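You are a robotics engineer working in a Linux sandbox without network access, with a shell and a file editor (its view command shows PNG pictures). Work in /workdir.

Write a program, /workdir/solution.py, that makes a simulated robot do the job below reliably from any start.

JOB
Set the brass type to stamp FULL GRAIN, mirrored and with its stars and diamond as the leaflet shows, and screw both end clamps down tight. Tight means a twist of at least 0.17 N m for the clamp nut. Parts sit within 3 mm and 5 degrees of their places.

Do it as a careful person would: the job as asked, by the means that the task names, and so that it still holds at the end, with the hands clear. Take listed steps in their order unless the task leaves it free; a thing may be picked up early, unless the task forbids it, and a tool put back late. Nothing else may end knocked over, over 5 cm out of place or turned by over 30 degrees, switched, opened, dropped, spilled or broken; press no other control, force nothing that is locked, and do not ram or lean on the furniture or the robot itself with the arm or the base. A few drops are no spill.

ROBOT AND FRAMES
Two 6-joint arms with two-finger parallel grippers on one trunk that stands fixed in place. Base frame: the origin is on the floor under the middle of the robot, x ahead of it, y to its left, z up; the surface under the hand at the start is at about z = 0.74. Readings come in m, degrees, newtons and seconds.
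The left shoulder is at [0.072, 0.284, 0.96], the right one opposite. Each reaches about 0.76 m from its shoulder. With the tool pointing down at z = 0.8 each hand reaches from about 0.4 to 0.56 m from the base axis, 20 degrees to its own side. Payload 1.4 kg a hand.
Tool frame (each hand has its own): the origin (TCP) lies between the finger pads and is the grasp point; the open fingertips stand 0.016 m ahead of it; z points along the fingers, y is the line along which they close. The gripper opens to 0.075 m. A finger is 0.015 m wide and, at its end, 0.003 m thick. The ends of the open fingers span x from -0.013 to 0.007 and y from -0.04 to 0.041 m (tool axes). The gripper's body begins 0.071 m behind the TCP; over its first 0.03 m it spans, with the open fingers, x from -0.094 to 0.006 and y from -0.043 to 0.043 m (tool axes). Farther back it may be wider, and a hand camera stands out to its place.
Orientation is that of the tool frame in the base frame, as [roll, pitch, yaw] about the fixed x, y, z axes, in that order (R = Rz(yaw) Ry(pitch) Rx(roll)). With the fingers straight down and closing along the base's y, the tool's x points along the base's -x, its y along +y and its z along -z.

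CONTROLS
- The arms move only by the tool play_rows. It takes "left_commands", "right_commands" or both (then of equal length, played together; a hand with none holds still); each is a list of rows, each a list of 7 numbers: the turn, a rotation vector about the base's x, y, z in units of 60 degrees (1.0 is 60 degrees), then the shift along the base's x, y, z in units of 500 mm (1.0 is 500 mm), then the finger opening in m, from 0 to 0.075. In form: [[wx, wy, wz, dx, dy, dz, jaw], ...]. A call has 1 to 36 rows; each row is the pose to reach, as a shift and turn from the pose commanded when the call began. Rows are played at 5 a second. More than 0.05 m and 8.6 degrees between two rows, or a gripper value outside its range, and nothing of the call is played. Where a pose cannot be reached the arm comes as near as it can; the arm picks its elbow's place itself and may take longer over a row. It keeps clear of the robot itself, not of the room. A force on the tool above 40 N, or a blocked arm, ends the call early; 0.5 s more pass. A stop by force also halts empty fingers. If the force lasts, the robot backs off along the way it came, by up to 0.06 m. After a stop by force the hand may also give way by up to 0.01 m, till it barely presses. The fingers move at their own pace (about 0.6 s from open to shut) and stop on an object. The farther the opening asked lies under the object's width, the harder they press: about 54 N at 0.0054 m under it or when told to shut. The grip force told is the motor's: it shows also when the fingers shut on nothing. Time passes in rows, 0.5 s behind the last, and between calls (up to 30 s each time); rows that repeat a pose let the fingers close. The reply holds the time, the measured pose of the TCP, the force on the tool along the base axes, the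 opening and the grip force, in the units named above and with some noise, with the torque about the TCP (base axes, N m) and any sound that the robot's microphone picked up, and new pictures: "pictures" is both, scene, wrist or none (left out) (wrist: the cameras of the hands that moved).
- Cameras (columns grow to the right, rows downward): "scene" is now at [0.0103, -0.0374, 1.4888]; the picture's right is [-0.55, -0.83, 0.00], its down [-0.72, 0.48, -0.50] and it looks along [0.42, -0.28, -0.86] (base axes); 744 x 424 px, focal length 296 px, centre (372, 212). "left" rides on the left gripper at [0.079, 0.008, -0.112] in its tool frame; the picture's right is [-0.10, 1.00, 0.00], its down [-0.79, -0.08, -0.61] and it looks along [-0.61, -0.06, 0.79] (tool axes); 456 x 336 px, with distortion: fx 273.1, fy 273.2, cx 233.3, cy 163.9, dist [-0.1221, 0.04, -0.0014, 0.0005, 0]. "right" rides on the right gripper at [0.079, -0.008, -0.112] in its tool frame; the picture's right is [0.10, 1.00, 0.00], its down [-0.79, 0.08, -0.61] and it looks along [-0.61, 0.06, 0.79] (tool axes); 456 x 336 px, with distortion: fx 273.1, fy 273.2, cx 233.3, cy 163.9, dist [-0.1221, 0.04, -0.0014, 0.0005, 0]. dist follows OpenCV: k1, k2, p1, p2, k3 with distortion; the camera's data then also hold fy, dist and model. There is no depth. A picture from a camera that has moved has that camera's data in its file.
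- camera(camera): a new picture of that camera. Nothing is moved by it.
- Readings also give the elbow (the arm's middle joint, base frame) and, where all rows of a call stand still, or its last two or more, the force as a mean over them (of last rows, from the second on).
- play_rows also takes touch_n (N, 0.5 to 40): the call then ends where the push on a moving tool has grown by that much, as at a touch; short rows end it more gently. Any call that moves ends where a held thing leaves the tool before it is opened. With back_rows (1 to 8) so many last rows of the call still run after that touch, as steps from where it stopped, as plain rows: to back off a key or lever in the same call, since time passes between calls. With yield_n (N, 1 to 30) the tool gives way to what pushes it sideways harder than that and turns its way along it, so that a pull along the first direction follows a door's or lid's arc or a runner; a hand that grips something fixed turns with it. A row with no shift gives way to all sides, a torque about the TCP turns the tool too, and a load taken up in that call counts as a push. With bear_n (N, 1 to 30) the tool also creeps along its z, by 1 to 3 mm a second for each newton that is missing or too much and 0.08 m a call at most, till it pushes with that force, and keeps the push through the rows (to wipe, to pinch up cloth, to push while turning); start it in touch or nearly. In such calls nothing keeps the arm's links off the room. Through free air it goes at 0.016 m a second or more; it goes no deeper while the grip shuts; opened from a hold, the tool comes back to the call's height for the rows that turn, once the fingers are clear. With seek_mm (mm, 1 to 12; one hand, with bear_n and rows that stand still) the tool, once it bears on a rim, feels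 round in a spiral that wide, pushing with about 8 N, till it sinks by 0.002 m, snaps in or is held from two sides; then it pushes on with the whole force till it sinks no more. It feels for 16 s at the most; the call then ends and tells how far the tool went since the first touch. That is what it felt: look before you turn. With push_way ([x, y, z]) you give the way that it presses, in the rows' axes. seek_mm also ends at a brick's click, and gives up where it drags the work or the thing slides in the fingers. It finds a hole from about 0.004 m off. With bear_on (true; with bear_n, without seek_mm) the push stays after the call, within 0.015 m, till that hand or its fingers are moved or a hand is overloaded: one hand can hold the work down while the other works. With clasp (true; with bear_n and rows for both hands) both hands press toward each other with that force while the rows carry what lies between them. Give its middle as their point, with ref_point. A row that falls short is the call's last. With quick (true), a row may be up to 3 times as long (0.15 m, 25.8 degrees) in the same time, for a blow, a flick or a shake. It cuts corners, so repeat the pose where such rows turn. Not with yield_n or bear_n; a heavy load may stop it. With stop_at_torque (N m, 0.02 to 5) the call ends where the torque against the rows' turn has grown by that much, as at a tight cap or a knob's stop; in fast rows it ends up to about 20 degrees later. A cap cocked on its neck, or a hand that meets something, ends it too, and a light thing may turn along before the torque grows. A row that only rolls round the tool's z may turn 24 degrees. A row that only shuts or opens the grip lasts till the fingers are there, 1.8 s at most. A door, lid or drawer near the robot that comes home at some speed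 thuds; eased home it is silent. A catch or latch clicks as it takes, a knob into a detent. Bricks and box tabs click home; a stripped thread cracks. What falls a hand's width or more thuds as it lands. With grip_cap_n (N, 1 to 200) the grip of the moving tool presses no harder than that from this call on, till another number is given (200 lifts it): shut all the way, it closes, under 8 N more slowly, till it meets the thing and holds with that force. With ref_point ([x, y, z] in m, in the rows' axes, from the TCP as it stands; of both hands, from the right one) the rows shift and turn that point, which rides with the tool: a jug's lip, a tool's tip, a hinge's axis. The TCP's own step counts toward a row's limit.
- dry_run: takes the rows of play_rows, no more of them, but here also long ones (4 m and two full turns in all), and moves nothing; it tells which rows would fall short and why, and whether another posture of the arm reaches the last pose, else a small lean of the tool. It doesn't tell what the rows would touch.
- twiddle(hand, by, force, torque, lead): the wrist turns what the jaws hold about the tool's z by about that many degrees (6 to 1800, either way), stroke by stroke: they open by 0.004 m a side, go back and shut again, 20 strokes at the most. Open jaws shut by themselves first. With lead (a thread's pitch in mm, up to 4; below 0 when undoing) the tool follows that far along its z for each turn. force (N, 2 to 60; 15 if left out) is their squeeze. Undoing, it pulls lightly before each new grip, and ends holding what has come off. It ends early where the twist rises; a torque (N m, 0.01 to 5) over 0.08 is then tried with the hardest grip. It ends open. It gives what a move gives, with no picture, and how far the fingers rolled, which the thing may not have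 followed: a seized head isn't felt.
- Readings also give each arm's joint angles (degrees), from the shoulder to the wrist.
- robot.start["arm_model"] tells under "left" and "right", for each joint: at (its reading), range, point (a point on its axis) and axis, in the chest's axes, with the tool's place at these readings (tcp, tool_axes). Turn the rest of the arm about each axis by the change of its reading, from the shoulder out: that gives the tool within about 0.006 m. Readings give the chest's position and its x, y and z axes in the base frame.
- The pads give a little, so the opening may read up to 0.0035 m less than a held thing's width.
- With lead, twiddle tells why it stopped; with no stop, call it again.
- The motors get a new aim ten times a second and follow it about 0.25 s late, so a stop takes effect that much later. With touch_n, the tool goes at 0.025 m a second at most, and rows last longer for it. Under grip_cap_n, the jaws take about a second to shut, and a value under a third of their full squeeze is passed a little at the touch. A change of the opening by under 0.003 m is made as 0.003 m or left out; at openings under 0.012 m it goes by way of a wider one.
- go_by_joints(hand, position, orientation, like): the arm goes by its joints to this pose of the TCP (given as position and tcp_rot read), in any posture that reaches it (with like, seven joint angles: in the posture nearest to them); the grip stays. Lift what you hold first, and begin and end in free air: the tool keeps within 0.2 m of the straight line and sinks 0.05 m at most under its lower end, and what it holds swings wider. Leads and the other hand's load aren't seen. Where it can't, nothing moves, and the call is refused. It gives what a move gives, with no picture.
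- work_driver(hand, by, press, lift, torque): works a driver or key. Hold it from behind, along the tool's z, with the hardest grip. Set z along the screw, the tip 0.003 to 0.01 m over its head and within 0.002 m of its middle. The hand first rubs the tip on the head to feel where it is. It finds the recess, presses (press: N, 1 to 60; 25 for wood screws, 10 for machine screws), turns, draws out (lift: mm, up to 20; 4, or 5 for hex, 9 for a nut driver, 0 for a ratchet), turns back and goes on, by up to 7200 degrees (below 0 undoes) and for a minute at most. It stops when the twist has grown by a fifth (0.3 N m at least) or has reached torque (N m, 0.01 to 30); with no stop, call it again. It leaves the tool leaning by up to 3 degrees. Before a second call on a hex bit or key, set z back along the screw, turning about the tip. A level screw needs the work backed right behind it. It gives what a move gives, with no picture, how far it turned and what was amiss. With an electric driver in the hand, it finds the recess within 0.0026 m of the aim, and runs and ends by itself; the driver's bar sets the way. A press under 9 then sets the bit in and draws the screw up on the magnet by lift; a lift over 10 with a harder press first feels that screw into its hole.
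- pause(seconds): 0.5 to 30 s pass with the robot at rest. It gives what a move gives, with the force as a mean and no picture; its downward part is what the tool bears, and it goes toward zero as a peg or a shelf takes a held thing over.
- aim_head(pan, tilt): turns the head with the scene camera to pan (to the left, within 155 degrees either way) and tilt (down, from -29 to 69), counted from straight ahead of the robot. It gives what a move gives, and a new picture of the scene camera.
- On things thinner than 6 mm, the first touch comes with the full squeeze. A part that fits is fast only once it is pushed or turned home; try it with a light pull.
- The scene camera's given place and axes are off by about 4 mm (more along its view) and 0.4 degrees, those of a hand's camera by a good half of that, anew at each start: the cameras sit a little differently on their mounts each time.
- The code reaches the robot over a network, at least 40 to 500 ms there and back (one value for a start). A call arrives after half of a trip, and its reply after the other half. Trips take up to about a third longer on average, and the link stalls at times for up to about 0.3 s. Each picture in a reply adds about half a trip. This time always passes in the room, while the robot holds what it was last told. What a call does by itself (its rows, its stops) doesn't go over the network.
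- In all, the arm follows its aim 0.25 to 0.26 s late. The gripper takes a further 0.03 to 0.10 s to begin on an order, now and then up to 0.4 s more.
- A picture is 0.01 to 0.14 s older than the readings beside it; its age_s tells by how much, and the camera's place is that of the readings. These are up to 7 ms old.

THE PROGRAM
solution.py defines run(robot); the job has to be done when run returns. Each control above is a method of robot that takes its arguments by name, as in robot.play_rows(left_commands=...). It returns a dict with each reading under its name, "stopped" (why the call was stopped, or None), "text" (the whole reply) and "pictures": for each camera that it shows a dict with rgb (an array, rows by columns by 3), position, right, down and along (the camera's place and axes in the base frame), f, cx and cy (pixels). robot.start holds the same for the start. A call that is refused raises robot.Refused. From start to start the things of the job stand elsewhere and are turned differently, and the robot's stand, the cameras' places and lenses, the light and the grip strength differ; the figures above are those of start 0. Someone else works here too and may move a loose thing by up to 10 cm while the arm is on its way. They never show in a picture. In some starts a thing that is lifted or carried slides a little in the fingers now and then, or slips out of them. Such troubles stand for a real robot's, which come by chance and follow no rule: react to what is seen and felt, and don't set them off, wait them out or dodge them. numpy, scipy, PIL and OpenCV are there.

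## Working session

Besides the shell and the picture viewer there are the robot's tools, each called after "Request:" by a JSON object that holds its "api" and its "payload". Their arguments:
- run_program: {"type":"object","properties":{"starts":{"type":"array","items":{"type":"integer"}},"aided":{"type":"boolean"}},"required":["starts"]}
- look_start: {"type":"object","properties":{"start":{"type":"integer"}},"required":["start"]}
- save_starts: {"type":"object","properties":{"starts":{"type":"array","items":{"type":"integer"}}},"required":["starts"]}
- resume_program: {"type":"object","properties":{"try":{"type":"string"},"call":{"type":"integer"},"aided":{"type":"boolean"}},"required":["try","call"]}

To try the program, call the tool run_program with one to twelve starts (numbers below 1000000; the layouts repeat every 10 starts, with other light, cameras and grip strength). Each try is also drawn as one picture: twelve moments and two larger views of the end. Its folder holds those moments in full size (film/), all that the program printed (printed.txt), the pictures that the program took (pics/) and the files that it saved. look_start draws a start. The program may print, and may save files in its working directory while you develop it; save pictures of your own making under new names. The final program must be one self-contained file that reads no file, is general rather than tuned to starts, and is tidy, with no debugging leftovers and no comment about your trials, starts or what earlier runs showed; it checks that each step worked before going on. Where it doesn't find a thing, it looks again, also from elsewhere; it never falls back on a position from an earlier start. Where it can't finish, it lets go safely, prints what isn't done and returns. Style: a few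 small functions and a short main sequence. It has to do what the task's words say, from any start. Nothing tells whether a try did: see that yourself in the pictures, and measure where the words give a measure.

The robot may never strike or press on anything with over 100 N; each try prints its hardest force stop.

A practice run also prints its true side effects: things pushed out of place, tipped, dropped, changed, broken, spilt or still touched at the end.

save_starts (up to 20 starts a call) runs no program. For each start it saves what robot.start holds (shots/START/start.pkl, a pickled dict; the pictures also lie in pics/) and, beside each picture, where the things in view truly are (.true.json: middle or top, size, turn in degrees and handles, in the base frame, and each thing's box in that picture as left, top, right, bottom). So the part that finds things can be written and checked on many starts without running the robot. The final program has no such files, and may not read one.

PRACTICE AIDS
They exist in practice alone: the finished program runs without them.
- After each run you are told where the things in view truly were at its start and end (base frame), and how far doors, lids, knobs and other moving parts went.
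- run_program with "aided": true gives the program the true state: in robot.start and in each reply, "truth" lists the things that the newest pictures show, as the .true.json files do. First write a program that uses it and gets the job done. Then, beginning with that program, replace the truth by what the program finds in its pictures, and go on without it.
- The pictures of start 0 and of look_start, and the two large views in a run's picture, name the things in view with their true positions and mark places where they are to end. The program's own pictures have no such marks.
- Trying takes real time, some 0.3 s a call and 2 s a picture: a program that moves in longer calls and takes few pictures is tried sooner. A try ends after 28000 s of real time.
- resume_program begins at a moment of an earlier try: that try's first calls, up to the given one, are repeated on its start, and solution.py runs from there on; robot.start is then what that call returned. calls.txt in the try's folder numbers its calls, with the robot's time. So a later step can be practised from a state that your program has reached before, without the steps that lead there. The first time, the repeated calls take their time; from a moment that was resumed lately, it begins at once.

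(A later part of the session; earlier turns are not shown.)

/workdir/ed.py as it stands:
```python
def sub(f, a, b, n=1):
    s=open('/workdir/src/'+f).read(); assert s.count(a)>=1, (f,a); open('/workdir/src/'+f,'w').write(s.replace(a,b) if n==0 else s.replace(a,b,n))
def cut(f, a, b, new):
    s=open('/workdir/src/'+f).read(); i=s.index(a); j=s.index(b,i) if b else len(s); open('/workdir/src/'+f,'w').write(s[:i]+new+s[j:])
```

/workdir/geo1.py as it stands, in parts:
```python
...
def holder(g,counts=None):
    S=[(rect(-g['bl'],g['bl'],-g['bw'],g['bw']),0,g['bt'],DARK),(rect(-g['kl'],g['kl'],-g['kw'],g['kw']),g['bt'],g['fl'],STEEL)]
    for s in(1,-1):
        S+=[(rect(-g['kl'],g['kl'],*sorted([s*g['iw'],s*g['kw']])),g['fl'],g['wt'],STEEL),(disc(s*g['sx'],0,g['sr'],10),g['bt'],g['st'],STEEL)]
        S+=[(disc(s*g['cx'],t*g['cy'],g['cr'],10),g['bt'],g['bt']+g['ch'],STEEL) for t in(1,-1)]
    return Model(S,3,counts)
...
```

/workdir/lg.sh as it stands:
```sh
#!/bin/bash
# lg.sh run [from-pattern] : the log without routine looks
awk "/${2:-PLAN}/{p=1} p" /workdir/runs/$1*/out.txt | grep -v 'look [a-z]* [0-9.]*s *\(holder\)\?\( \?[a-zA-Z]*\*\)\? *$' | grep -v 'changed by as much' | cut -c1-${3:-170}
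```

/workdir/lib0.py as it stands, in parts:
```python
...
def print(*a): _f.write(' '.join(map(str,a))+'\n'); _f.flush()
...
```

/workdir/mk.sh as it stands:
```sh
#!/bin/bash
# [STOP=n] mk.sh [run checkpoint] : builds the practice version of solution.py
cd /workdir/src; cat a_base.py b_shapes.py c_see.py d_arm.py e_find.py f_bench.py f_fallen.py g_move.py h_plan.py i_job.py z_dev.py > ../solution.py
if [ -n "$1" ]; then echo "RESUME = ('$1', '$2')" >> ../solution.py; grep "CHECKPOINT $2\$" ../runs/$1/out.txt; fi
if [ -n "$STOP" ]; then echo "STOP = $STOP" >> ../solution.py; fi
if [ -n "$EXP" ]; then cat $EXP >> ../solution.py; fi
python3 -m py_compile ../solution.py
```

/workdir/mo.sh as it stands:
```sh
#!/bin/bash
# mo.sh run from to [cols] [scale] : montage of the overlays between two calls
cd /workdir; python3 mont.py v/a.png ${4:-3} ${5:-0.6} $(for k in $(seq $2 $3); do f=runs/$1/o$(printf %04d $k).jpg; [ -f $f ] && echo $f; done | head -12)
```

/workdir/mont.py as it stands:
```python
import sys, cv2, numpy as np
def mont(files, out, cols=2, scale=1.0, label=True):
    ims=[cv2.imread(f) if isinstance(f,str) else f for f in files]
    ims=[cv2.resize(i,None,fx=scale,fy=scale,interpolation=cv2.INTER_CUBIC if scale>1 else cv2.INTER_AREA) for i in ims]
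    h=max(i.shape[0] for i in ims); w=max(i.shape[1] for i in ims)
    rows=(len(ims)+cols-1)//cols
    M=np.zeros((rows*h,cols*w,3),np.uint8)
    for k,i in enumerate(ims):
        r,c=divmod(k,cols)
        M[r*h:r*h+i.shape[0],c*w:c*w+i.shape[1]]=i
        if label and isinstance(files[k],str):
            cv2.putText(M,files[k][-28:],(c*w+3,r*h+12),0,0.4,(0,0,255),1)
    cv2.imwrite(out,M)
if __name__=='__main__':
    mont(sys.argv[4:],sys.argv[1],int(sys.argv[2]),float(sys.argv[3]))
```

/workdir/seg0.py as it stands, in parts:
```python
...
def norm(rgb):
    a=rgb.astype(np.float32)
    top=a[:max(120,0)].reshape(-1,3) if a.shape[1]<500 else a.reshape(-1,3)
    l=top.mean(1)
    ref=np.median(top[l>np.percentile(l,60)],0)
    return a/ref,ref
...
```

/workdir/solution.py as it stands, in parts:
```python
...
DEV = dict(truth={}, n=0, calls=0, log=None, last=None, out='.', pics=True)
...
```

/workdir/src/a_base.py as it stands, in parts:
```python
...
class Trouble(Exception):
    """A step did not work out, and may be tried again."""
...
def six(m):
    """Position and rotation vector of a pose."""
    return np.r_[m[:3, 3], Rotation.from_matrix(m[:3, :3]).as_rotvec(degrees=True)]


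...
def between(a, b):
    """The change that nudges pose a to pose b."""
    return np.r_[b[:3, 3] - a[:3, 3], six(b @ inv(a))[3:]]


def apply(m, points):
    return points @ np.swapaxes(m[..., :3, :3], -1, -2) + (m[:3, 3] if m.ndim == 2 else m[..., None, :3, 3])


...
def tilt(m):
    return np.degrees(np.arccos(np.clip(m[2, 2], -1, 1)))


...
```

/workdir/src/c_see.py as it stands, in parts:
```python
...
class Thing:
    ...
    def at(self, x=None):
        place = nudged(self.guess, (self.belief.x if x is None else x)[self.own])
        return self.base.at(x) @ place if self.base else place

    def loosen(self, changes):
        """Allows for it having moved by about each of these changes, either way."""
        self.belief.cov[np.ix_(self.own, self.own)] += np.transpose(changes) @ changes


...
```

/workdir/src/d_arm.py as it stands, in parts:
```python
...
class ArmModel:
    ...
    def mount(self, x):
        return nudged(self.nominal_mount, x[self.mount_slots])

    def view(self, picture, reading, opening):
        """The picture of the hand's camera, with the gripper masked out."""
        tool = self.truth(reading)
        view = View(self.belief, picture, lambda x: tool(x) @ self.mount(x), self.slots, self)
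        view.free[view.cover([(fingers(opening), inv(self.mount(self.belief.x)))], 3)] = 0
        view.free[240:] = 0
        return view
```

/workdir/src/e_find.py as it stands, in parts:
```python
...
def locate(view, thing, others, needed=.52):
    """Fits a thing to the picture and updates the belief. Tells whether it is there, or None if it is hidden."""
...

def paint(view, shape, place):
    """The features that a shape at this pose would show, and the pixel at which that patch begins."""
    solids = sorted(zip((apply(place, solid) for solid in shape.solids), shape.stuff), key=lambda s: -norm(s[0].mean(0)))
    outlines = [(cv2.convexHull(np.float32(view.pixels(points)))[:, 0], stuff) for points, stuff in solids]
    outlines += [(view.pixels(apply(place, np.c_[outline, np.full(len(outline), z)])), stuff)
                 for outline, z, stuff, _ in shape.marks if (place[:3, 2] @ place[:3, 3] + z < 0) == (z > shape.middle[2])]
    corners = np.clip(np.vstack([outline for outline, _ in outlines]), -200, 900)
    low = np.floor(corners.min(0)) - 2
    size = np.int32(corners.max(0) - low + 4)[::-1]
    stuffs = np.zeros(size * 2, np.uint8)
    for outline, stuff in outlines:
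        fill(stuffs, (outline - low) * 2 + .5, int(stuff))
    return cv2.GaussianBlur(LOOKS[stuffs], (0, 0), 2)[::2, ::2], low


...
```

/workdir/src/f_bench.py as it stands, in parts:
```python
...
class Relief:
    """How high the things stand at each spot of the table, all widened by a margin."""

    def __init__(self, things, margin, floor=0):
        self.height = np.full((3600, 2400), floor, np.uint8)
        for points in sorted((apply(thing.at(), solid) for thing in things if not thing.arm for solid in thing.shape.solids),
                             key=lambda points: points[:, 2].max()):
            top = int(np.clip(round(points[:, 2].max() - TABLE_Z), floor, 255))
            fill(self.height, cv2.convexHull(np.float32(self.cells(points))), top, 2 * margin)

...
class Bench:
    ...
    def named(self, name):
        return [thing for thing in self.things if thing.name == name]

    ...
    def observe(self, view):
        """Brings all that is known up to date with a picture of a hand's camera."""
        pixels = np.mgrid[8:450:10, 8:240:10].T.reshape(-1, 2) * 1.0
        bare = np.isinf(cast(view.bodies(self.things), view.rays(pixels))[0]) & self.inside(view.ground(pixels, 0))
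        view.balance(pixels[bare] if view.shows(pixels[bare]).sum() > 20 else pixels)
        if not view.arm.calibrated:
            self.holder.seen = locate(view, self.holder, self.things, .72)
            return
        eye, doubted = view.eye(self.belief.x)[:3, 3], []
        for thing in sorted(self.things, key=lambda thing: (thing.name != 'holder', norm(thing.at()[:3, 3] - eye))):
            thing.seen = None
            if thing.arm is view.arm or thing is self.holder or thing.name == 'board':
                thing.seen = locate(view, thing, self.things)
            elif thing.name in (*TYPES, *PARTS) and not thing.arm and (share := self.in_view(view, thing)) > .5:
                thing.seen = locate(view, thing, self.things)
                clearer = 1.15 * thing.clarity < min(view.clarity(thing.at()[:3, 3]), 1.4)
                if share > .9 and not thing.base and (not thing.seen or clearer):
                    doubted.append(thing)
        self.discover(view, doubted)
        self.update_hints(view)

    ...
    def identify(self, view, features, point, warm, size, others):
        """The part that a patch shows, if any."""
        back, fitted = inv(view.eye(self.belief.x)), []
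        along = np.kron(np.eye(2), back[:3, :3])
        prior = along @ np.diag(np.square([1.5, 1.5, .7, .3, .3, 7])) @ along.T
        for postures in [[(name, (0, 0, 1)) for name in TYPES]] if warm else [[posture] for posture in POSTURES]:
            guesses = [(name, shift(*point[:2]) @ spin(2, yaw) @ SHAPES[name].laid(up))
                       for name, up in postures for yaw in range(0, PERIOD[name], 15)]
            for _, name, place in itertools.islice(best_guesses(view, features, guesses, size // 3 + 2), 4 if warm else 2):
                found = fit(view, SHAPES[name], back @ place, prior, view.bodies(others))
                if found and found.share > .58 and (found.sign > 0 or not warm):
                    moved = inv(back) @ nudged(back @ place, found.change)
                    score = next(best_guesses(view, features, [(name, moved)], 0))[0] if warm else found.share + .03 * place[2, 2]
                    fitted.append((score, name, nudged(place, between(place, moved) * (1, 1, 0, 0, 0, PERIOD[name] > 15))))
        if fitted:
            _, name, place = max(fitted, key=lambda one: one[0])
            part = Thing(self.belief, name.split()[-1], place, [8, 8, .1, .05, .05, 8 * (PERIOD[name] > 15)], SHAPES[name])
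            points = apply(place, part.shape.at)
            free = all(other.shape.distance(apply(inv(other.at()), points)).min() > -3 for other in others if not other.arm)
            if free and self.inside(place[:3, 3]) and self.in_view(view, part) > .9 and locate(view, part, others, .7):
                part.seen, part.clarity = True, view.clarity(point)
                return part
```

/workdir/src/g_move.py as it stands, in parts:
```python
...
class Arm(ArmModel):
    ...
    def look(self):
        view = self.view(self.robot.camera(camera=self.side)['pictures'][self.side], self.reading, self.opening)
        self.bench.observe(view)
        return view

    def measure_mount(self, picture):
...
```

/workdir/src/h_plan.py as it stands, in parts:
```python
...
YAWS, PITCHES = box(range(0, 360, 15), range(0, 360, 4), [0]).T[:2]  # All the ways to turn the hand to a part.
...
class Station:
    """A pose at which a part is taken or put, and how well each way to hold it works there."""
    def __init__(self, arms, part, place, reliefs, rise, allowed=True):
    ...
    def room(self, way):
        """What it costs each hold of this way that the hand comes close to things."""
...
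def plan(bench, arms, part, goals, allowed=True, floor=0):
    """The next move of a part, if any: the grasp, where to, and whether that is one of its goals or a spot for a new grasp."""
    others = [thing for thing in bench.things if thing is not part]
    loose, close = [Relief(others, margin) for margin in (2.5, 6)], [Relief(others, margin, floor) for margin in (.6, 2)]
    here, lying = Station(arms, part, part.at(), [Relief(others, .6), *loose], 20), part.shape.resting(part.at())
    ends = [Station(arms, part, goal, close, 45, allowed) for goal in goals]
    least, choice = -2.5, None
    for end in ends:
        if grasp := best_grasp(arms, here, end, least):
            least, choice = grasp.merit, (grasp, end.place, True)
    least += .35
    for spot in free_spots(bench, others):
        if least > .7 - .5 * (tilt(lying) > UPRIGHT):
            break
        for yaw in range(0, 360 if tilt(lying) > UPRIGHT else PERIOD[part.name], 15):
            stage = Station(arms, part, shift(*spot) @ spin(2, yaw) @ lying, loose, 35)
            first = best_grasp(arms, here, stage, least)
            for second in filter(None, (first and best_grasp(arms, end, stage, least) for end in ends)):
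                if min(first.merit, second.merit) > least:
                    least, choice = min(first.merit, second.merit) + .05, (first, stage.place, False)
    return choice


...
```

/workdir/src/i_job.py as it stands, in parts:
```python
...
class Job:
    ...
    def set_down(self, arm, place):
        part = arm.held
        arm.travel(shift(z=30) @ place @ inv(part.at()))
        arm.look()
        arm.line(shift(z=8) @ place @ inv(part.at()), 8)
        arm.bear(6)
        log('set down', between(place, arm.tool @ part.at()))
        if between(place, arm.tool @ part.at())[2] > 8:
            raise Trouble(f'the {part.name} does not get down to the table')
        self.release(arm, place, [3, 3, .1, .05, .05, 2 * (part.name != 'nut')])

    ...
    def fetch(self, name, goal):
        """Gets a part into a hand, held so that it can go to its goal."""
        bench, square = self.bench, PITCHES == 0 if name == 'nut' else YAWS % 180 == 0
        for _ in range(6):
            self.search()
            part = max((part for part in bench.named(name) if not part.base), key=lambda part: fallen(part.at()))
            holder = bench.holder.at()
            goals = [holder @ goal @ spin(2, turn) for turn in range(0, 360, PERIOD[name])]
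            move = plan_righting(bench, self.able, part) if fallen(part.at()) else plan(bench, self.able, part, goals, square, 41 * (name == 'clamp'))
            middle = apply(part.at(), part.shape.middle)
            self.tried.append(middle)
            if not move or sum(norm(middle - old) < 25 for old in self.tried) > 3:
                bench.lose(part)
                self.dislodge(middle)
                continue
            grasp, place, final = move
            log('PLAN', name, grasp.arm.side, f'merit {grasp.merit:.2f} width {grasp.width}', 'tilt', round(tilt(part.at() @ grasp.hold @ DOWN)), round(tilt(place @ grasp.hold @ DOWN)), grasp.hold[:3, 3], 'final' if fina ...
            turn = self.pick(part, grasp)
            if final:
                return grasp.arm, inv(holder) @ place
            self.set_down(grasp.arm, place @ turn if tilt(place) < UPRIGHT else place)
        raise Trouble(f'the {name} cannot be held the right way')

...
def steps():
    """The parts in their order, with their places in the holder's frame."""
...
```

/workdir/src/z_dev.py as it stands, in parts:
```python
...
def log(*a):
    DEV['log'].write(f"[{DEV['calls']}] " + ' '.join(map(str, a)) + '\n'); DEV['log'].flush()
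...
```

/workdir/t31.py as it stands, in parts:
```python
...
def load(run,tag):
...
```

```bash
cd /workdir; ./lg.sh 057_start2065 'CHECKPOINT 13' 170 | head -24; echo ======; ./lg.sh 057_start2099 'CHECKPOINT 12' 170 | head -60; ./mo.sh 057_start2065 556 590 3 0.55
```

```text
[555] CHECKPOINT 13
[555] PLAN clamp left merit 0.88 width 22 tilt 28 28 [-25.94   0.    21.27] [  25.   -100.     -0.4    -0.06    0.01   89.53]
[564] grip error [-0.86  0.01 -0.04 -0.05 -0.02  0.03] opening 21.3 22 0
[564] holding [ -13.78    0.     30.92   -0.   -152.02   -0.  ]
[566] look left 2.6s holder clamp*?
[566] in hand False [ -13.78    0.     30.92   -0.   -152.02   -0.  ]
[570] look left 4.2s holder clamp*?
[572] set down [ 1.98  0.35 20.03  0.48 -0.58  0.05]
[572] TROUBLE the clamp does not get down to the table
[572] CHECKPOINT t572
[575] look left 4.2s holder clamp*?
[578] look left 3.9s holder clamp*?
[580] set down [ 1.64  0.67 18.3  -0.29 -0.19  0.04]
[580] TROUBLE the clamp does not get down to the table
[580] CHECKPOINT t580
[583] look left 4.2s holder clamp*?
[587] look left 4.2s holder clamp*?
[589] set down [ 0.8   1.28 18.33  0.85 -0.71 -0.02]
[589] TROUBLE the clamp does not get down to the table
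[589] CHECKPOINT t589
[592] look left 4.3s holder clamp*?
[595] look left 4.3s holder clamp*?
[597] set down [ 0.98 -0.31 17.9  -0.12 -0.44  0.18]
[597] TROUBLE the clamp does not get down to the table
======
[441] CHECKPOINT 12
[441] DISLODGE left 1.1 [ 1. -0. 10.] 0.0 180.0
[448]   STOPPED play_rows stopped in row 4 (left hand): the force on the tool passed its limit at 47 N (the readings are from after the stop); the commanded pose is now t
[448] TROUBLE stopped in row 4 (left hand): the force on the tool passed its limit at 47 N (the readings are from after the stop); the commanded pose is now the measured 
[448] CHECKPOINT t448
[453] look left 1.8s holder +clamp
[453] DISLODGE left 1.1 [ 1. -0. 10.] 0.0 180.0
[461] grip error [-0.02 -0.51  0.76  0.12 -0.27 -0.07] opening 0.0 30 0
[461] holding [  0.98   0.    10.76   0.   179.73   0.  ]
[462] TROUBLE the part slipped out of the fingers
[462] CHECKPOINT t462
[465] look left 1.8s +clamp
[465] DISLODGE left 1.1 [ 1. -0. 10.] 0.0 180.0
[473] grip error [-0.44 -0.3   0.14  0.02 -0.1  -0.05] opening 0.0 30 0
[473] holding [  0.56   0.    10.14   0.   179.9    0.  ]
[474] TROUBLE the part slipped out of the fingers
[474] CHECKPOINT t474
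[477] look left 2.2s holder +clamp
[477] DISLODGE left 1.1 [ 1. -0. 10.] 0.0 180.0
[486] grip error [ 0.16  0.33  0.03 -0.1  -0.06 -0.07] opening 0.0 30 0
[486] holding [  1.16   0.    10.03   0.   179.94   0.  ]
[487] TROUBLE the part slipped out of the fingers
[487] CHECKPOINT t487
[490] look left 1.8s +clamp
[503] DISLODGE left 1.0 [ 1. -0. 10.] 0.0 180.0
[511] grip error [-0.58  0.66  0.52 -0.05 -0.02 -0.09] opening 0.0 30 0
[511] holding [  0.42   0.    10.52   0.   179.98   0.  ]
[512] TROUBLE the part slipped out of the fingers
[512] CHECKPOINT t512
[515] look left 2.2s holder +clamp
[515] PLAN clamp left merit 1.10 width 4 tilt 0 0 [-23.   9.  30.] [  25.   -100.     -0.39   -0.03    0.   -134.89]
[523] grip error [ 0.79 -0.25  1.28 -0.09  0.17  0.17] opening 5.0 4 -3
[523] holding [  11.    -22.97   31.28  130.48 -123.82   -0.2 ]
[525] in hand True [  10.02  -22.97   31.2  -127.93  125.87    1.16]
[531] set down [ 0.42  0.35 -3.62  0.35  0.34  0.  ]
[534] DISLODGE left 1.1 [ 1. -0. 10.] 0.0 180.0
[543] grip error [-0.34 -0.52  0.23 -0.08 -0.07  0.24] opening 4.5 30 0
[543] holding [  0.66   0.    10.23   0.   179.93   0.  ]
[545] in hand None [  0.66   0.    10.23   0.   179.93   0.  ]
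[551] set down [ 0.17  0.25 -8.17  0.04  0.04  0.23]
[557] look left 2.2s holder +clamp
[557] DISLODGE left 1.1 [ 1. -0. 10.] 0.0 180.0
[566] grip error [ 0.62  0.4   1.13 -0.16  0.    0.01] opening 0.0 30 0
[566] holding [   1.62    0.     11.13   -0.   -180.     -0.  ]
[567] TROUBLE the part slipped out of the fingers
[567] CHECKPOINT t567
[570] look left 2.0s holder +clamp
[570] DISLODGE left 1.1 [ 1. -0. 10.] 0.0 180.0
[579] grip error [-0.21  0.71  0.77 -0.13  0.04 -0.07] opening 0.0 30 0
[579] holding [   0.79    0.     10.77   -0.   -179.96   -0.  ]
[580] TROUBLE the part slipped out of the fingers
[580] CHECKPOINT t580
[583] look left 2.0s holder +clamp
[596] DISLODGE left 1.0 [ 1. -0. 10.] 0.0 180.0
[605] grip error [ 0.2  -0.95  0.41  0.1   0.24  0.02] opening 0.0 30 0
[605] holding [   1.2     0.     10.41   -0.   -179.76   -0.  ]
[606] TROUBLE the part slipped out of the fingers
[606] CHECKPOINT t606
[609] look left 1.8s holder +clamp
[609] DISLODGE left 1.1 [ 1. -0. 10.] 0.0 180.0
```

View /workdir/v/a.png

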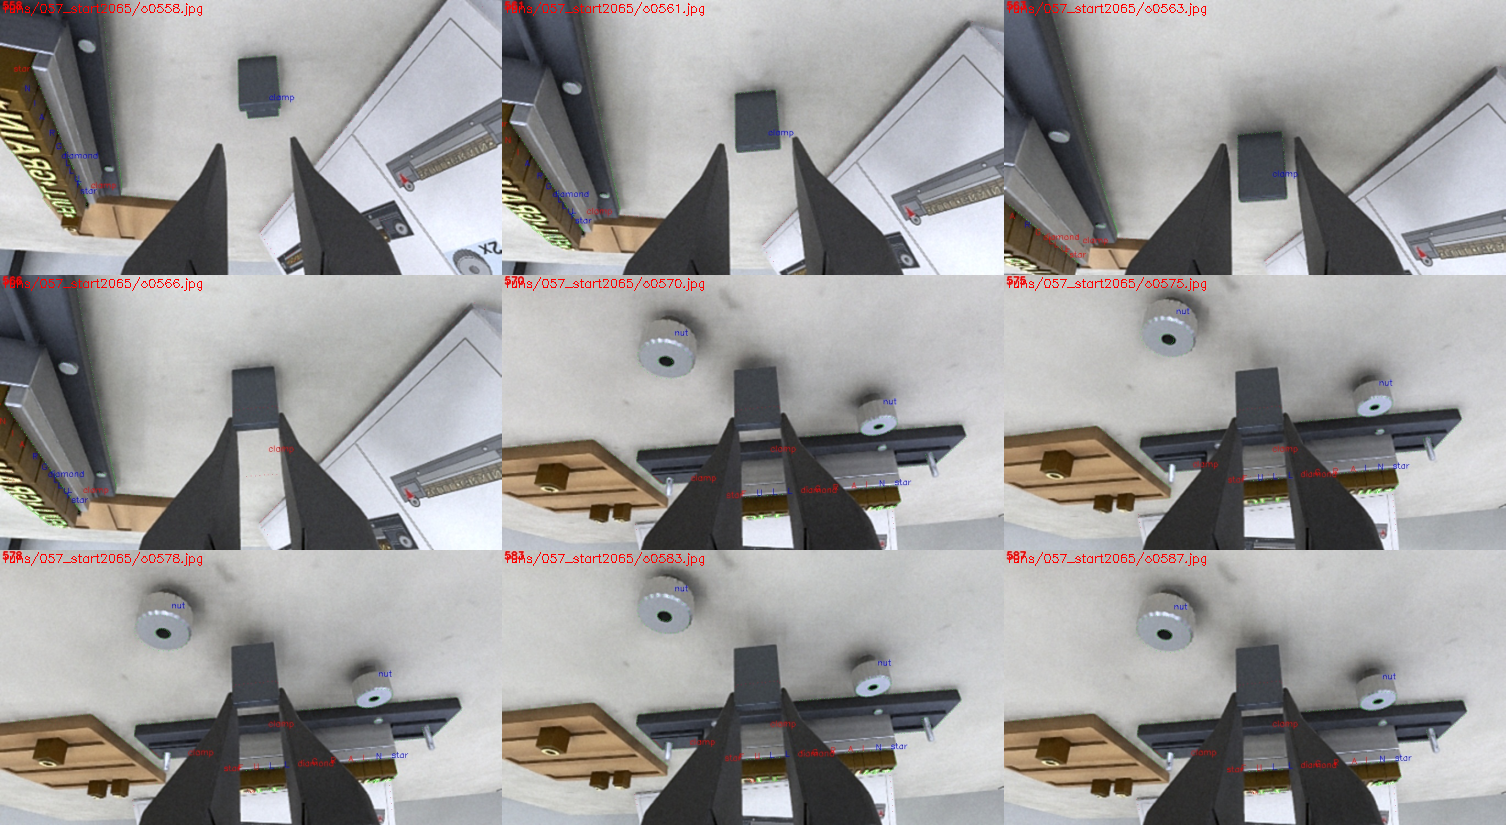

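```bash
cd /workdir; cat t31.py; cat t41.py | head -30; ./mo.sh 057_start2099 440 465 3 0.55; grep -n "clamp" runs/057_start2099/out.txt | head -12 | cut -c1-160
```

```text
# load a checkpoint offline
import sys,pickle,types,numpy as np
m=types.ModuleType('S'); sys.modules['S']=m; exec(compile(open('/workdir/solution.py').read(),'/workdir/solution.py','exec'),m.__dict__)
globals().update({k:v for k,v in vars(m).items() if k[0]!='_'})
def load(run,tag):
    calls=pickle.load(open(f'/workdir/runs/{run}/calls.pkl','rb'))
    n=pickle.load(open(f'/workdir/runs/{run}/ck{tag}.pkl','rb'))[-1]
    first=int(open(f'/workdir/runs/{run}/out.txt').readline().split(']')[0][1:]); off=0 if len(calls)>n and 'CHECKPOINT 0' in open(f'/workdir/runs/{run}/out.txt').read() else first
    k=n-off
    while 'left_position' not in calls[k][2]: k-=1
    class R: start=calls[k][2]; Refused=RuntimeError
    m.DEV['log']=sys.stdout; m.RESUME=(run,tag); m._recover=lambda job:None
    job=Job(R); restore(job); return job,calls
# replays the looks of a run from a checkpoint, offline, and keeps the views
import sys
from t31 import *
from mont import mont
def views_at(run,tag,ks):
    calls=pickle.load(open(f'/workdir/runs/{run}/calls.pkl','rb'))
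    lines=[l for l in open(f'/workdir/runs/{run}/out.txt') if ' look ' in l]
    cams=[k for k,c in enumerate(calls) if c[0]=='camera' and c[1]['camera']!='scene']
    off=int(lines[0].split(']')[0][1:])-cams[0]
    n=pickle.load(open(f'/workdir/runs/{run}/ck{tag}.pkl','rb'))[-1]; k=n-off
    while 'left_position' not in calls[k][2]: k-=1
    class R: start=calls[k][2]; Refused=RuntimeError
    m.RESUME=(run,tag); m._recover=lambda job:None; m.DEV['pics']=False; m.DEV['log']=open('/dev/null','w'); vars(m).pop('experiment',None)
    job=Job(R); restore(job); B=job.bench; out=[]
    B.things=[t for k,t in enumerate(B.things) if not t.arm and (t.name!='chest' or k==0)]
    for a in job.arms: a.held=None
    for k in ks:
        k-=off; side=calls[k][1]['camera']; arm=job.arms[side=='left']; j=k
        while 'left_position' not in calls[j][2] : j-=1
        arm.reply=calls[j][2]; B.belief.forget(arm.slack_slots,0,SLACK)
        v=arm.view(calls[k][2]['pictures'][side],arm.reading,arm.opening); v.truth=calls[k][2].get('truth'); B.observe(v)
        yield B,v
if __name__=='__main__':
    ims=[]
    for B,v in views_at(sys.argv[1],sys.argv[2],map(int,sys.argv[3:])):
        im=(np.clip(v.colour*.6,0,1)[...,::-1]**(1/2.2)*255).astype(np.uint8)[:150,100:350].copy()
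        ims+=[im,cv2.applyColorMap(np.uint8(np.clip(v.features[:150,100:350,0]*.5+.5,0,1)*255),cv2.COLORMAP_JET)]
        print([(p.round(),w) for p,w in B.patches])
    mont([cv2.resize(i,None,fx=1.5,fy=1.5) for i in ims],'v/a.png',4)
17:[37] look left 2.6s +clamp
18:[39] look left 3.5s holder +nut +clamp
279:[386] look right 0.5s holder -clamp
284:[395] look left 1.7s +clamp
323:[453] look left 1.8s holder +clamp
332:[465] look left 1.8s +clamp
341:[477] look left 2.2s holder +clamp
350:[490] look left 1.8s +clamp
365:[515] look left 2.2s holder +clamp
366:[515] PLAN clamp left merit 1.10 width 4 tilt 0 0 [-23.   9.  30.] [  25.   -100.     -0.39   -0.03    0.   -134.89]
372:[525] look left 0.2s holder clamp*
374:[529] look left 0.5s holder clamp*
```

View /workdir/v/a.png

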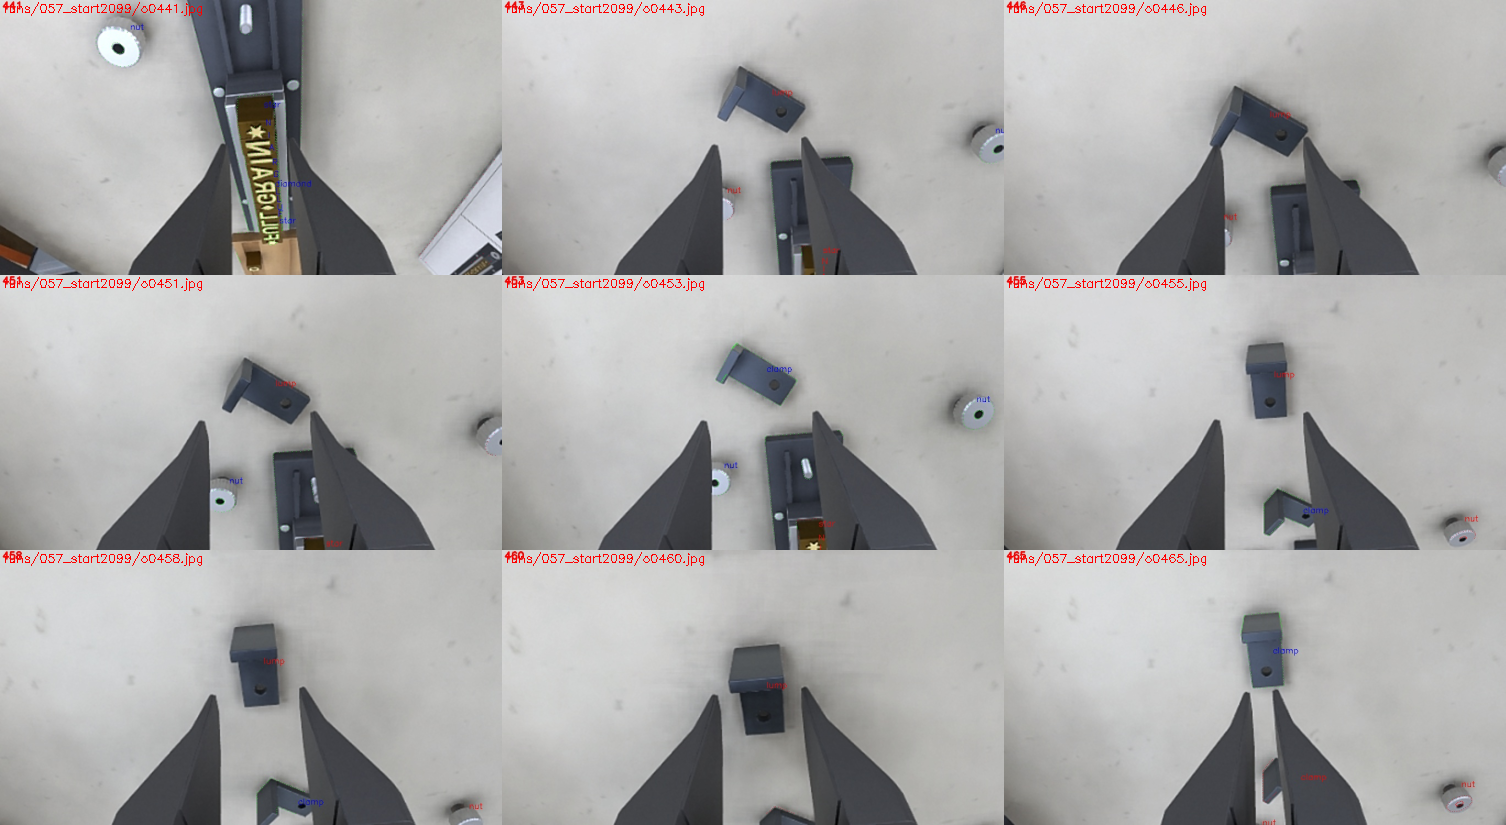

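```bash
cd /workdir; cat > t50.py <<'E'
from t31 import *
job,calls=load('057_start2099','12'); B=job.bench; H=B.holder.at()
for t in B.things: print(t.name, six(inv(H)@t.at()), tilt(t.at()).round(1), t.at()[2,3].round(1), bool(t.base))
name,goal=list(steps())[12]
part=B.named('clamp')[0]
others=[t for t in B.things if t is not part]
close=[Relief(others,m_,41) for m_ in (.6,2)]; loose=[Relief(others,m_) for m_ in (2.5,6)]
end=Station(job.able,part,H@goal,close,45,YAWS%180==0)
for k in range(2):
    ws=np.flatnonzero(end.ease[k]>-50)
    print(k,[(int(YAWS[w]),int(PITCHES[w]),round(end.ease[k,w],1),round(end.room(w).max(initial=-99),1)) for w in ws])
print(six(H))
E
python3 t50.py 2>&1 | sed 's/np.float64//g' | cut -c1-1200
```

```text
chest [  33.58 -468.73   -0.36    0.01    0.02   90.1 ] 0.0 740.0 False
holder [ 0.  0. -0.  0.  0.  0.] 0.0 740.4 False
surroundings [-3.27  1.84 -0.38 -0.01  0.02  0.5 ] 0.0 740.0 False
board [245.83  30.02  -0.61   0.04  -0.04   0.01] 0.1 739.9 False
leaflet [ 87.77 226.49  -0.43  57.99   1.22   2.16] 58.0 740.0 False
star [73.85  0.42 33.96  0.73 -0.83  0.31] 1.1 774.4 True
I [-47.05   0.48  34.12  -0.6   -0.41 179.77] 0.5 774.5 True
L [33.34  0.32 33.93  0.2   0.2  -0.61] 0.3 774.3 True
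U [47.31  0.   33.99  0.29 -0.22 -0.34] 0.4 774.4 True
F [60.65 -0.12 33.98  0.58 -0.56 -0.42] 0.8 774.4 True
star [-72.93   0.12  34.04  -0.51   0.36  -0.3 ] 0.6 774.4 True
R [-19.11   0.55  33.98   0.53  -0.21  -0.51] 0.6 774.4 True
L [20.34  0.13 33.96 -0.21 -0.08 -0.53] 0.2 774.4 True
A [-35.01   0.12  33.99   0.12  -0.15  -0.35] 0.2 774.4 True
diamond [   8.82    0.49   33.92    0.39    0.33 -179.66] 0.3 774.3 True
G [-3.77  0.42 34.    0.26  0.01 -0.51] 0.3 774.4 True
N [ -58.44   -0.14   34.07   -0.56    0.49 -179.82] 0.5 774.4 True
nut [-111.02  -71.69   -0.45    0.02    0.     90.1 ] 0.0 739.9 False
nut [-150.32  126.58   -0.65    0.01    0.01   90.1 ] 0.0 739.7 False
clamp [-187.3   -30.28   -0.27    0.01    0.04   53.99] 0.0 740.0 False
clamp [-306.87  -44.62   -0.28   -0.      0.03   -0.07] 0.0 740.0 False
0 [(0, 8, (-1.9), (-99.0)), (0, 12, (-1.6), (-99.0)), (0, 16, (-1.4), (-99.0)), (0, 20, (-1.2), (-99.0)), (0, 24, (-1.0), (-99.0)), (0, 28, (-0.9), (-99.0)), (0, 32, (-0.8), (-99.0)), (0, 36, (-0.8), (-99.0)), (0, 40, (-0.9), (-99.0)), (0, 44, (-0.9), (-99.0)), (0, 48, (-1.0), (-99.0)), (0, 52, (-1.0), (-99.0)), (0, 56, (-1.1), (-99.0)), (0, 60, (-1.4), (-99.0)), (180, 0, (-0.1), (-99.0)), (180, 4, (-0.1), (-99.0)), (180, 8, (-0.5), (-99.0)), (180, 300, (-0.6), (-99.0)), (180, 304, (-0.5), (-99.0)), (180, 308, (-0.5), (-99.0)), (180, 312, (-0.4), (-99.0)), (180, 316, (-0.4), (-99.0)), (180, 320, (-0.3), (-99.0)), (180, 324, (-0.3), (-99.0)), (180, 328, (-0.3), (-99.0)), (180, 332, (-0.2), (-99.0)), (180, 336, (-0.2), (-99.0)), (180, 340, (-0.2), (-99.0)), (180, 344, (-0.1), (-99.0)), (180, 348, (-0.1), (-99.0)), (180, 352, (-0.1), (-99.0)), (180, 356, (-0.1), (-99.0))]
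1 [(0, 300, (-0.5), (-99.0)), (0, 304, (-0.4), (-99.0)), (0, 308, (-0.4), (-99.0)), (0, 312, (-0.3), (-99.0)), (0, 316, (-0.3), (-99.0)), (0, 320, (-0.2), (-99.0)), (0, 324, (-0.2), (-99.0)), (0, 328, (-0.2), (-99.0)), (0, 332, (-0.1), (-99.0)), (0, 336, (-0.4), (-99.0))]
[468.78  32.8  740.38  -0.01  -0.02 -90.1 ]
```

```bash
cd /workdir; cat replay.py; cat t18.py | head -40; python3 - <<'E'
from ed import *
sub('f_bench.py', '''    def __init__(self, things, margin, floor=0):
        self.height = np.full((3600, 2400), floor, np.uint8)
        for points in sorted((apply(thing.at(), solid) for''', '''    def __init__(self, things, margin, floor=0, x=None):
        self.height = np.full((3600, 2400), floor, np.uint8)
        for points in sorted((apply(thing.at(x), solid) for''')
sub('h_plan.py', '''    loose, close = [Relief(others, margin) for margin in (2.5, 6)], [Relief(others, margin, floor) for margin in (.6, 2)]
''', '''    ideal = bench.belief.x.copy()  # At a goal, the row gives way to the new part till each type is in its place.
    ideal[[slot for thing in others if thing.base for slot in thing.own]] = 0
    loose, close = [Relief(others, margin) for margin in (2.5, 6)], [Relief(others, margin, floor, ideal) for margin in (.6, 2)]
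''')
sub('i_job.py', "middle = apply(part.at(), part.shape.middle)\n            self.tried", "middle = apply(part.at(), part.shape.solids[0].mean(0))\n            self.tried")
sub('i_job.py', """        if between(place, arm.tool @ part.at())[2] > 8:
            raise Trouble(f'the {part.name} does not get down to the table')
""", """        if between(place, arm.tool @ part.at())[2] > 8:
            place = arm.tool @ part.at()
""")
sub('e_find.py', '''def paint(''', '''def locate_held(view, part, others):
    """Fits a held part to the picture; also lower down and swung, as it may have slid between the pads."""
    belief, found = part.belief, locate(view, part, others, .75)
    if found is not False:
        return found
    x, cov = belief.x, belief.cov
    down = -(view.eye(x) @ inv(view.arm.mount(x)))[2, :3] * (1, 0, 1)
    for depth in 0, 8, 16:
        belief.x, belief.cov = x.copy(), cov.copy()
        belief.x[part.own[:3]] += depth * down
        part.loosen([[*3 * down, 0, 0, 0], [1, 0, 0, 0, 0, 0], [0, 0, 0, 0, 6, 0]])
        if locate(view, part, others, .78):
            log('SLID', part.name, depth, belief.x[part.own] - x[part.own])
            return True
    belief.x, belief.cov = x, cov
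    return locate(view, part, others)


def paint(''')
sub('f_bench.py', """            if thing.arm is view.arm or thing is self.holder or thing.name == 'board':
""", """            if thing.arm is view.arm:
                thing.seen = locate_held(view, thing, self.things)
            elif thing is self.holder or thing.name == 'board':
""")
sub('g_move.py', """        self.bench.observe(view)
        return view
""", """        before = self.held and self.held.at()
        self.bench.observe(view)
        if self.held and norm(between(before, self.held.at()) * (1, 1, 1, 0, .6, 0)) > 5:
            raise Trouble(f'the {self.held.name} has slid in the fingers')
        return view
""")
E
./mk.sh
```

```text
import sys,pickle,os,types
os.makedirs('/workdir/rp',exist_ok=True); os.system('rm -f /workdir/rp/*')
m=types.ModuleType('S'); sys.modules['S']=m; exec(compile(open('/workdir/solution.py').read(),'/workdir/solution.py','exec'),m.__dict__)
m.DEV['out']='/workdir/rp'
m.run(None,pickle.load(open(f'/workdir/runs/{sys.argv[1]}/calls.pkl','rb'))[:int(sys.argv[2]) if len(sys.argv)>2 else None])
from t16 import *
from multiprocessing import Pool
cv2.setNumThreads(1)
def one(s):
    B,arms=world(s); H=B.holder.at(); o=[]; T0=time.time(); u=77.5
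    jobs=[]
    for n in TEXT: w=TYPES[n][0]; jobs.append((n,H@shift(u-w/2,0,FLOOR))); u-=w
    jobs+=[('clamp',H@spin(2,a)@shift(STUD-HOLE,0,BASE_TOP+SLIDE)) for a in(0,180)]+[('nut',H@spin(2,a)@shift(STUD,0,BASE_TOP+FOOT)) for a in(0,180)]
    done=[]
    for n,G in jobs:
        t=[x for x in B.named(n) if x not in done][0]; txt=n+':'
        for k in range(3 if n in('clamp','nut') or ALL else 0):
            m=plan(B,arms,t,[G@spin(2,a) for a in range(0,360,PERIOD[n])],PITCHES==0 if n=='nut' else YAWS%180==0,41*(n=='clamp'))
            if not m: txt+='FAIL'; break
            g,P,fin=m
            sk=(heading(g.hold@DOWN@spin(2,90))+45)%90-45
            txt+=f"{g.arm.side[0]}{tilt0(P@g.hold)}"+(f"s{sk:.0f}" if abs(sk)>1 and n!='nut' else '')+f"({g.merit:.1f})"; t.put(P,[0]*6)
            if fin: break
        t.put(G@shift(z=-SLIDE*(n=='clamp')),[0]*6); done.append(t)
        if n=='nut': a,sw=longest_sweep(B,arms,t); txt+=f' {a.side[0]}{len(sw)}@{round(tilt(sw[0]@DOWN))}'
        if txt[-1]!=':': o.append(txt)
    return f'{s} {time.time()-T0:.0f}s '+' '.join(o)
ALL=len(sys.argv)>1
if __name__=='__main__':
    for r in Pool(2).imap(one,range(10)): print(r,flush=True)
```

```bash
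cd /workdir; grep -c locate_held solution.py; cat > rp2.py <<'E'
# rp2.py run tag upto : offline replay from a checkpoint, with the shares of held parts
import sys,pickle,os,types
os.makedirs('/workdir/rp',exist_ok=True); os.system('rm -f /workdir/rp/*')
m=types.ModuleType('S'); sys.modules['S']=m; exec(compile(open('/workdir/solution.py').read(),'/workdir/solution.py','exec'),m.__dict__)
run,tag=sys.argv[1:3]
calls=pickle.load(open(f'/workdir/runs/{run}/calls.pkl','rb')); n=pickle.load(open(f'/workdir/runs/{run}/ck{tag}.pkl','rb'))[-1]; k=n
while 'left_position' not in calls[k][2]: k-=1
m.DEV['out']='/workdir/rp'; m.RESUME=(run,tag)
_fit,_held=m.fit,m.locate_held; shares=[]
def fit(*a):
    f=_fit(*a); shares.append(f and round(f.share,2)); return f
def held(v,p,o):
    shares.clear(); r=_held(v,p,o); m.log('SHARES',p.name,r,[float(s) if s else s for s in shares]); return r
m.fit,m.locate_held=fit,held
m.run(None,[calls[k]]+calls[n+1:int(sys.argv[3]) if len(sys.argv)>3 else None])
E
python3 rp2.py 057_start2065 13 572; grep -v 'look' rp/out.txt | cut -c1-150
```

```text
2
[555] CHECKPOINT 13
[555] PLAN clamp left merit 0.88 width 22 tilt 28 28 [-25.94   0.    21.27] [  25.   -100.     -0.4    -0.06    0.01   89.53]
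[564] grip error [-0.86  0.01 -0.04 -0.05 -0.02  0.03] opening 21.3 22 0
[564] holding [ -13.78    0.     30.92   -0.   -152.02   -0.  ]
[566] SLID clamp 8 [13.99 -0.18 18.96  0.15  2.   -0.07]
[566] SHARES clamp True [0.14, 0.14, 0.8, 1.0]
[566] TROUBLE the clamp has slid in the fingers
[566] CHECKPOINT t566replay mismatch play_rows camera at 569
```

```bash
cd /workdir; time timeout 560 python3 rp2.py 057_start2077 0 560; grep 'SHARES\|SLID\|TROUBLE' rp/out.txt | awk '{$1="";$2=""; print}' | tr -d '\n' | sed 's/True//g; s/  */ /g' | cut -c1-3000
```

```text
 star [0.8] star [0.82] star [0.82] star [0.8] star [0.8] F [0.68, 0.69, 0.63, 0.48, 0.68] F [0.82]replay mismatch camera play_rows at 95

real	0m44.163s
user	1m0.263s
sys	0m1.033s
```

```bash
cd /workdir; cat > rp3.py <<'E'
# rp3.py run : replays a run with its own program, and tries locate_held on the side
import sys,pickle,os,types,re,time
run=sys.argv[1]; out=f'/workdir/rp_{run}'; os.makedirs(out,exist_ok=True)
m=types.ModuleType('S'); sys.modules['S']=m; exec(compile(open(f'/workdir/runs/{run}/solution.py').read(),'s.py','exec'),m.__dict__)
m.cv2.setNumThreads(1)
src=open('/workdir/src/e_find.py').read(); exec(src[src.index('def locate_held'):src.index('def paint')].replace('locate(','_locate('),m.__dict__)
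m._locate=m.locate
calls=pickle.load(open(f'/workdir/runs/{run}/calls.pkl','rb'))
m.DEV['out']=out; m.DEV['pics']=False
_fit=m.fit; shares=[]
def fit(*a):
    f=_fit(*a); shares.append(f and round(float(f.share),2)); return f
def locate(v,p,o,*a):
    if p.arm is not None and p.name!='fingers':
        x,c=p.belief.x.copy(),p.belief.cov.copy(); shares.clear(); r=m.locate_held(v,p,o); m.log('SHARES',p.name,r,shares)
        p.belief.x,p.belief.cov=x,c
    return m._locate(v,p,o,*a)
m.fit,m.locate=fit,locate
m.run(None,calls[:int(sys.argv[2])])
E
(OMP_NUM_THREADS=1 timeout 570 python3 rp3.py 057_start2077 560 &  OMP_NUM_THREADS=1 timeout 570 python3 rp3.py 057_start2054 540; wait); for r in 2077 2054; do grep 'SHARES\|SLID' rp_057_start$r/out.txt | awk '{$1="";sub("SHARES",""); print}' | tr -d '\n' | sed 's/True//g; s/  */ /g; s/0\.//g' | cut -c1-2500; echo; done
```

```text
 star [8] star [82] star [82] star [8] star [8] F [68, 69, 63, 48, 68] F [82] F [94] F [89] F [89] U [8] U [8] U [78] L [1.0] L [88] L [86] L [83] L [82] L [97] L [94] L [77] L [8] SLID diamond 0 [-1.69 -04 -2.23 09 81 01] diamond [43, 86] SLID diamond 0 [-1.23 -04 -1.64 46 9.71 21] diamond [69, 79, 79] diamond [75] diamond [89] G [84] G [54, 53, 51, 38, 54] G [88] G [91] G [95] R [85] R [93] R [83] R [88] A [87] A [97] A [92] A [87] A [69, 76, 69, 2, 69] I [78] I [83] I [74, 73, 36, 46, 74] I [87] SLID I 0 [ 78 02 09 -16 12.36 13] I [73, 8, 82] N [1.0] N [91] N [91] N [9] star [78] star [83] star [83] star [82] clamp [99] clamp [1.0] clamp [98] clamp [1.0] clamp [1.0] clamp [1.0] clamp [1.0] clamp [1.0] clamp [1.0] clamp [98] clamp [1.0] clamp [73, 73, 74, 45, 73] clamp [9] clamp [86] clamp [89] clamp [92] clamp [87] clamp [9] clamp [9] nut [68, 71, 67, 23, 68] nut [61, 62, 58, 29, 61] nut [88, 89, 89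] nut [96, 97, 97] nut [8, 84, 85] nut [82, 84, 83]

 star [99] star [1.0] star [1.0] F [1.0] F [1.0] F [96] F [94] F [96] U [9] U [9] U [91] U [82] U [84] L [97] L [95] L [98] L [98] L [94] L [86] L [86] L [97] L [98] L [98] diamond [99] diamond [1.0] diamond [97] diamond [97] diamond [1.0] G [96] G [85] G [89] G [91] R [96] R [86] R [88] R [88] R [95] A [94] A [95] A [89] A [91] I [1.0] I [1.0] I [1.0] I [88] I [1.0] N [9] N [82] N [83] star [1.0] star [99] star [1.0] star [1.0] clamp [1.0] clamp [1.0] clamp [1.0] clamp [1.0] clamp [1.0] clamp [93] clamp [1.0] clamp [99] clamp [97] clamp [1.0] clamp [1.0] clamp [1.0] clamp [1.0] clamp [1.0] clamp [1.0] clamp [1.0] clamp [1.0] nut [89, 91, 92] nut [97] nut [88] nut [92] nut [9] nut [91]
end of replay
end of replay
```

```bash
cd /workdir; grep -B3 -A8 'SLID diamond' rp_057_start2077/out.txt | cut -c1-130 | head -40; grep 'SLID' rp_057_start2077/out.txt; python3 - <<'E'
import cv2,re,numpy as np,glob
L=[int(l.split(']')[0][1:]) for l in open('/workdir/rp_057_start2077/out.txt') if 'SLID' in l]
fs=sorted(glob.glob('/workdir/runs/057_start2077/o*.jpg')); ks=[int(f[-8:-4]) for f in fs]
sel=[ks.index(L[0])-1,ks.index(L[0]),ks.index(L[1]),ks.index(L[2])]
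ims=[cv2.resize(cv2.imread(fs[i])[170:370,360:560],None,fx=2,fy=2) for i in sel]
cv2.imwrite('/workdir/v/a.png',np.hstack(ims))
E
```

```text
[216] look right 0.9s holder
[217] grip error [-0.2   0.15  0.75  0.13 -0.05  0.27] opening 18.9 20 0
[217] holding [ 13.13   0.    26.48 176.08  -0.   -37.34]
[219] SLID diamond 0 [-1.69 -0.04 -2.23  0.09  0.81  0.01]
[219] SHARES diamond True [0.43, 0.86]
[219] look right 0.9s holder diamond*?
[219] in hand False [ 13.13   0.    26.48 176.08  -0.   -37.34]
[222] SLID diamond 0 [-1.23 -0.04 -1.64  0.46  9.71  0.21]
[222] SHARES diamond True [0.69, 0.79, 0.79]
[222] look right 0.9s holder diamond*
[224] SHARES diamond True [0.75]
[224] look right 0.7s holder diamond*
[224] align [-2.88 -0.16  6.3  -0.11  0.28  0.22]
[226] SHARES diamond True [0.89]
[226] look right 0.7s holder diamond*
[226] align [-0.67  0.08  0.94  0.   -0.12  0.08]
[219] SLID diamond 0 [-1.69 -0.04 -2.23  0.09  0.81  0.01]
[222] SLID diamond 0 [-1.23 -0.04 -1.64  0.46  9.71  0.21]
[370] SLID I 0 [ 0.78  0.02  0.09 -0.16 12.36  0.13]
```

View /workdir/v/a.png

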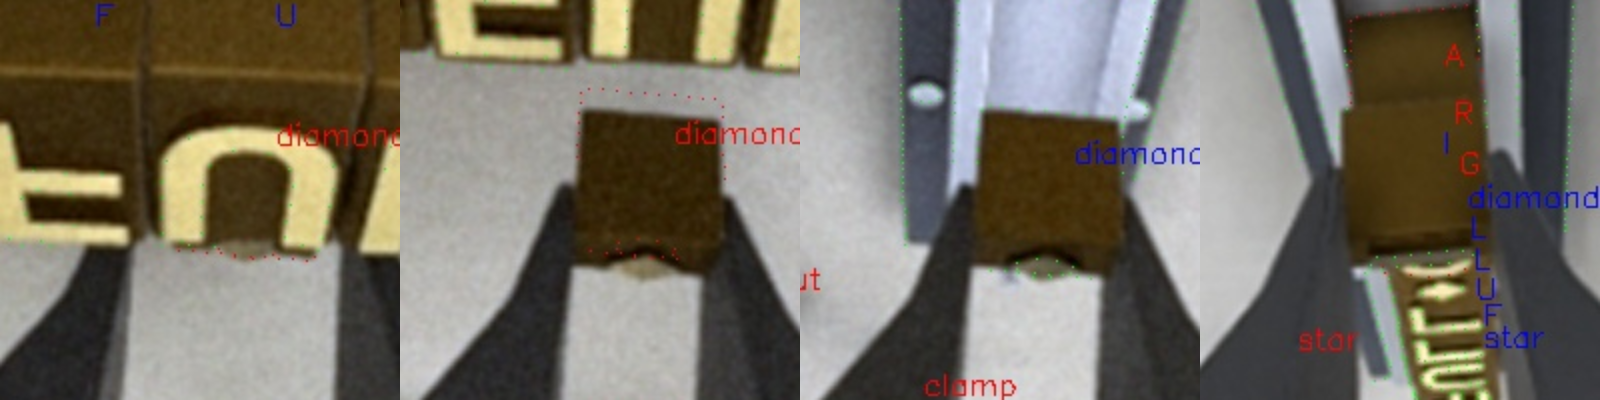

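```bash
cd /workdir; python3 - <<'E'
from ed import *
sub('e_find.py', "also lower down and swung, as it may", "also lower down, as it may")
sub('e_find.py', "locate(view, part, others, .75)", "locate(view, part, others, .7)")
sub('e_find.py', "[1, 0, 0, 0, 0, 0], [0, 0, 0, 0, 6, 0]])", "[.7, 0, 0, 0, 0, 0], [0, 0, 0, 0, 1, 0]])")
sub('e_find.py', "locate(view, part, others, .78)", "locate(view, part, others, .8)")
sub('g_move.py', "norm(between(before, self.held.at()) * (1, 1, 1, 0, .6, 0)) > 5", "norm((self.held.at() - before)[:3, 3]) > 5")
E
./mk.sh; python3 rp2.py 057_start2065 13 572; grep 'SLID\|SHARES' rp/out.txt;  grep -c '\*?' runs/0[45]*/out.txt | grep -v ':0' | tr '\n' ' ' | sed 's/runs\///g; s/\/out.txt//g'; (OMP_NUM_THREADS=1 timeout 570 python3 rp3.py 057_start2077 560 &  OMP_NUM_THREADS=1 timeout 570 python3 rp3.py 057_start2088 690; wait); for r in 2077 2088; do grep 'SLID\|SHARES.*False' rp_057_start$r/out.txt; done
```

```text
[566] SLID clamp 16 [13.45 -0.23 20.2   0.12  2.14 -0.1 ]
[566] SHARES clamp True [0.14, 0.14, 0.34, 0.9, 0.99]
040_start33:1 040_start35:2 040_start38:2 042_start34:5 043_start34:1 044_start34:2 045_start120:1 045_start121:8 045_start122:1 045_start127:2 045_start128:6 046_start120:14 047_start135:3 047_start136:1 048_start122:5 048_start135:1 049_start129:2 050_start122:8 051_start121:5 051_start135:1 052_start135:1 055_start120:2 056_start121:1 057_start2065:36 057_start2077:1 057_start2088:3 [219] SLID diamond 0 [-1.59 -0.05 -2.48  0.06  0.42  0.  ]
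[73] SHARES star False [0.23, 0.68, 0.59, 0.16, 0.23]
[77] SHARES star False [0.19, 0.6, 0.55, 0.16, 0.19]
[423] SHARES A False [0.49, 0.7, 0.61, 0.1, 0.49]replay mismatch play_rows camera at 569
end of replay
end of replay
```

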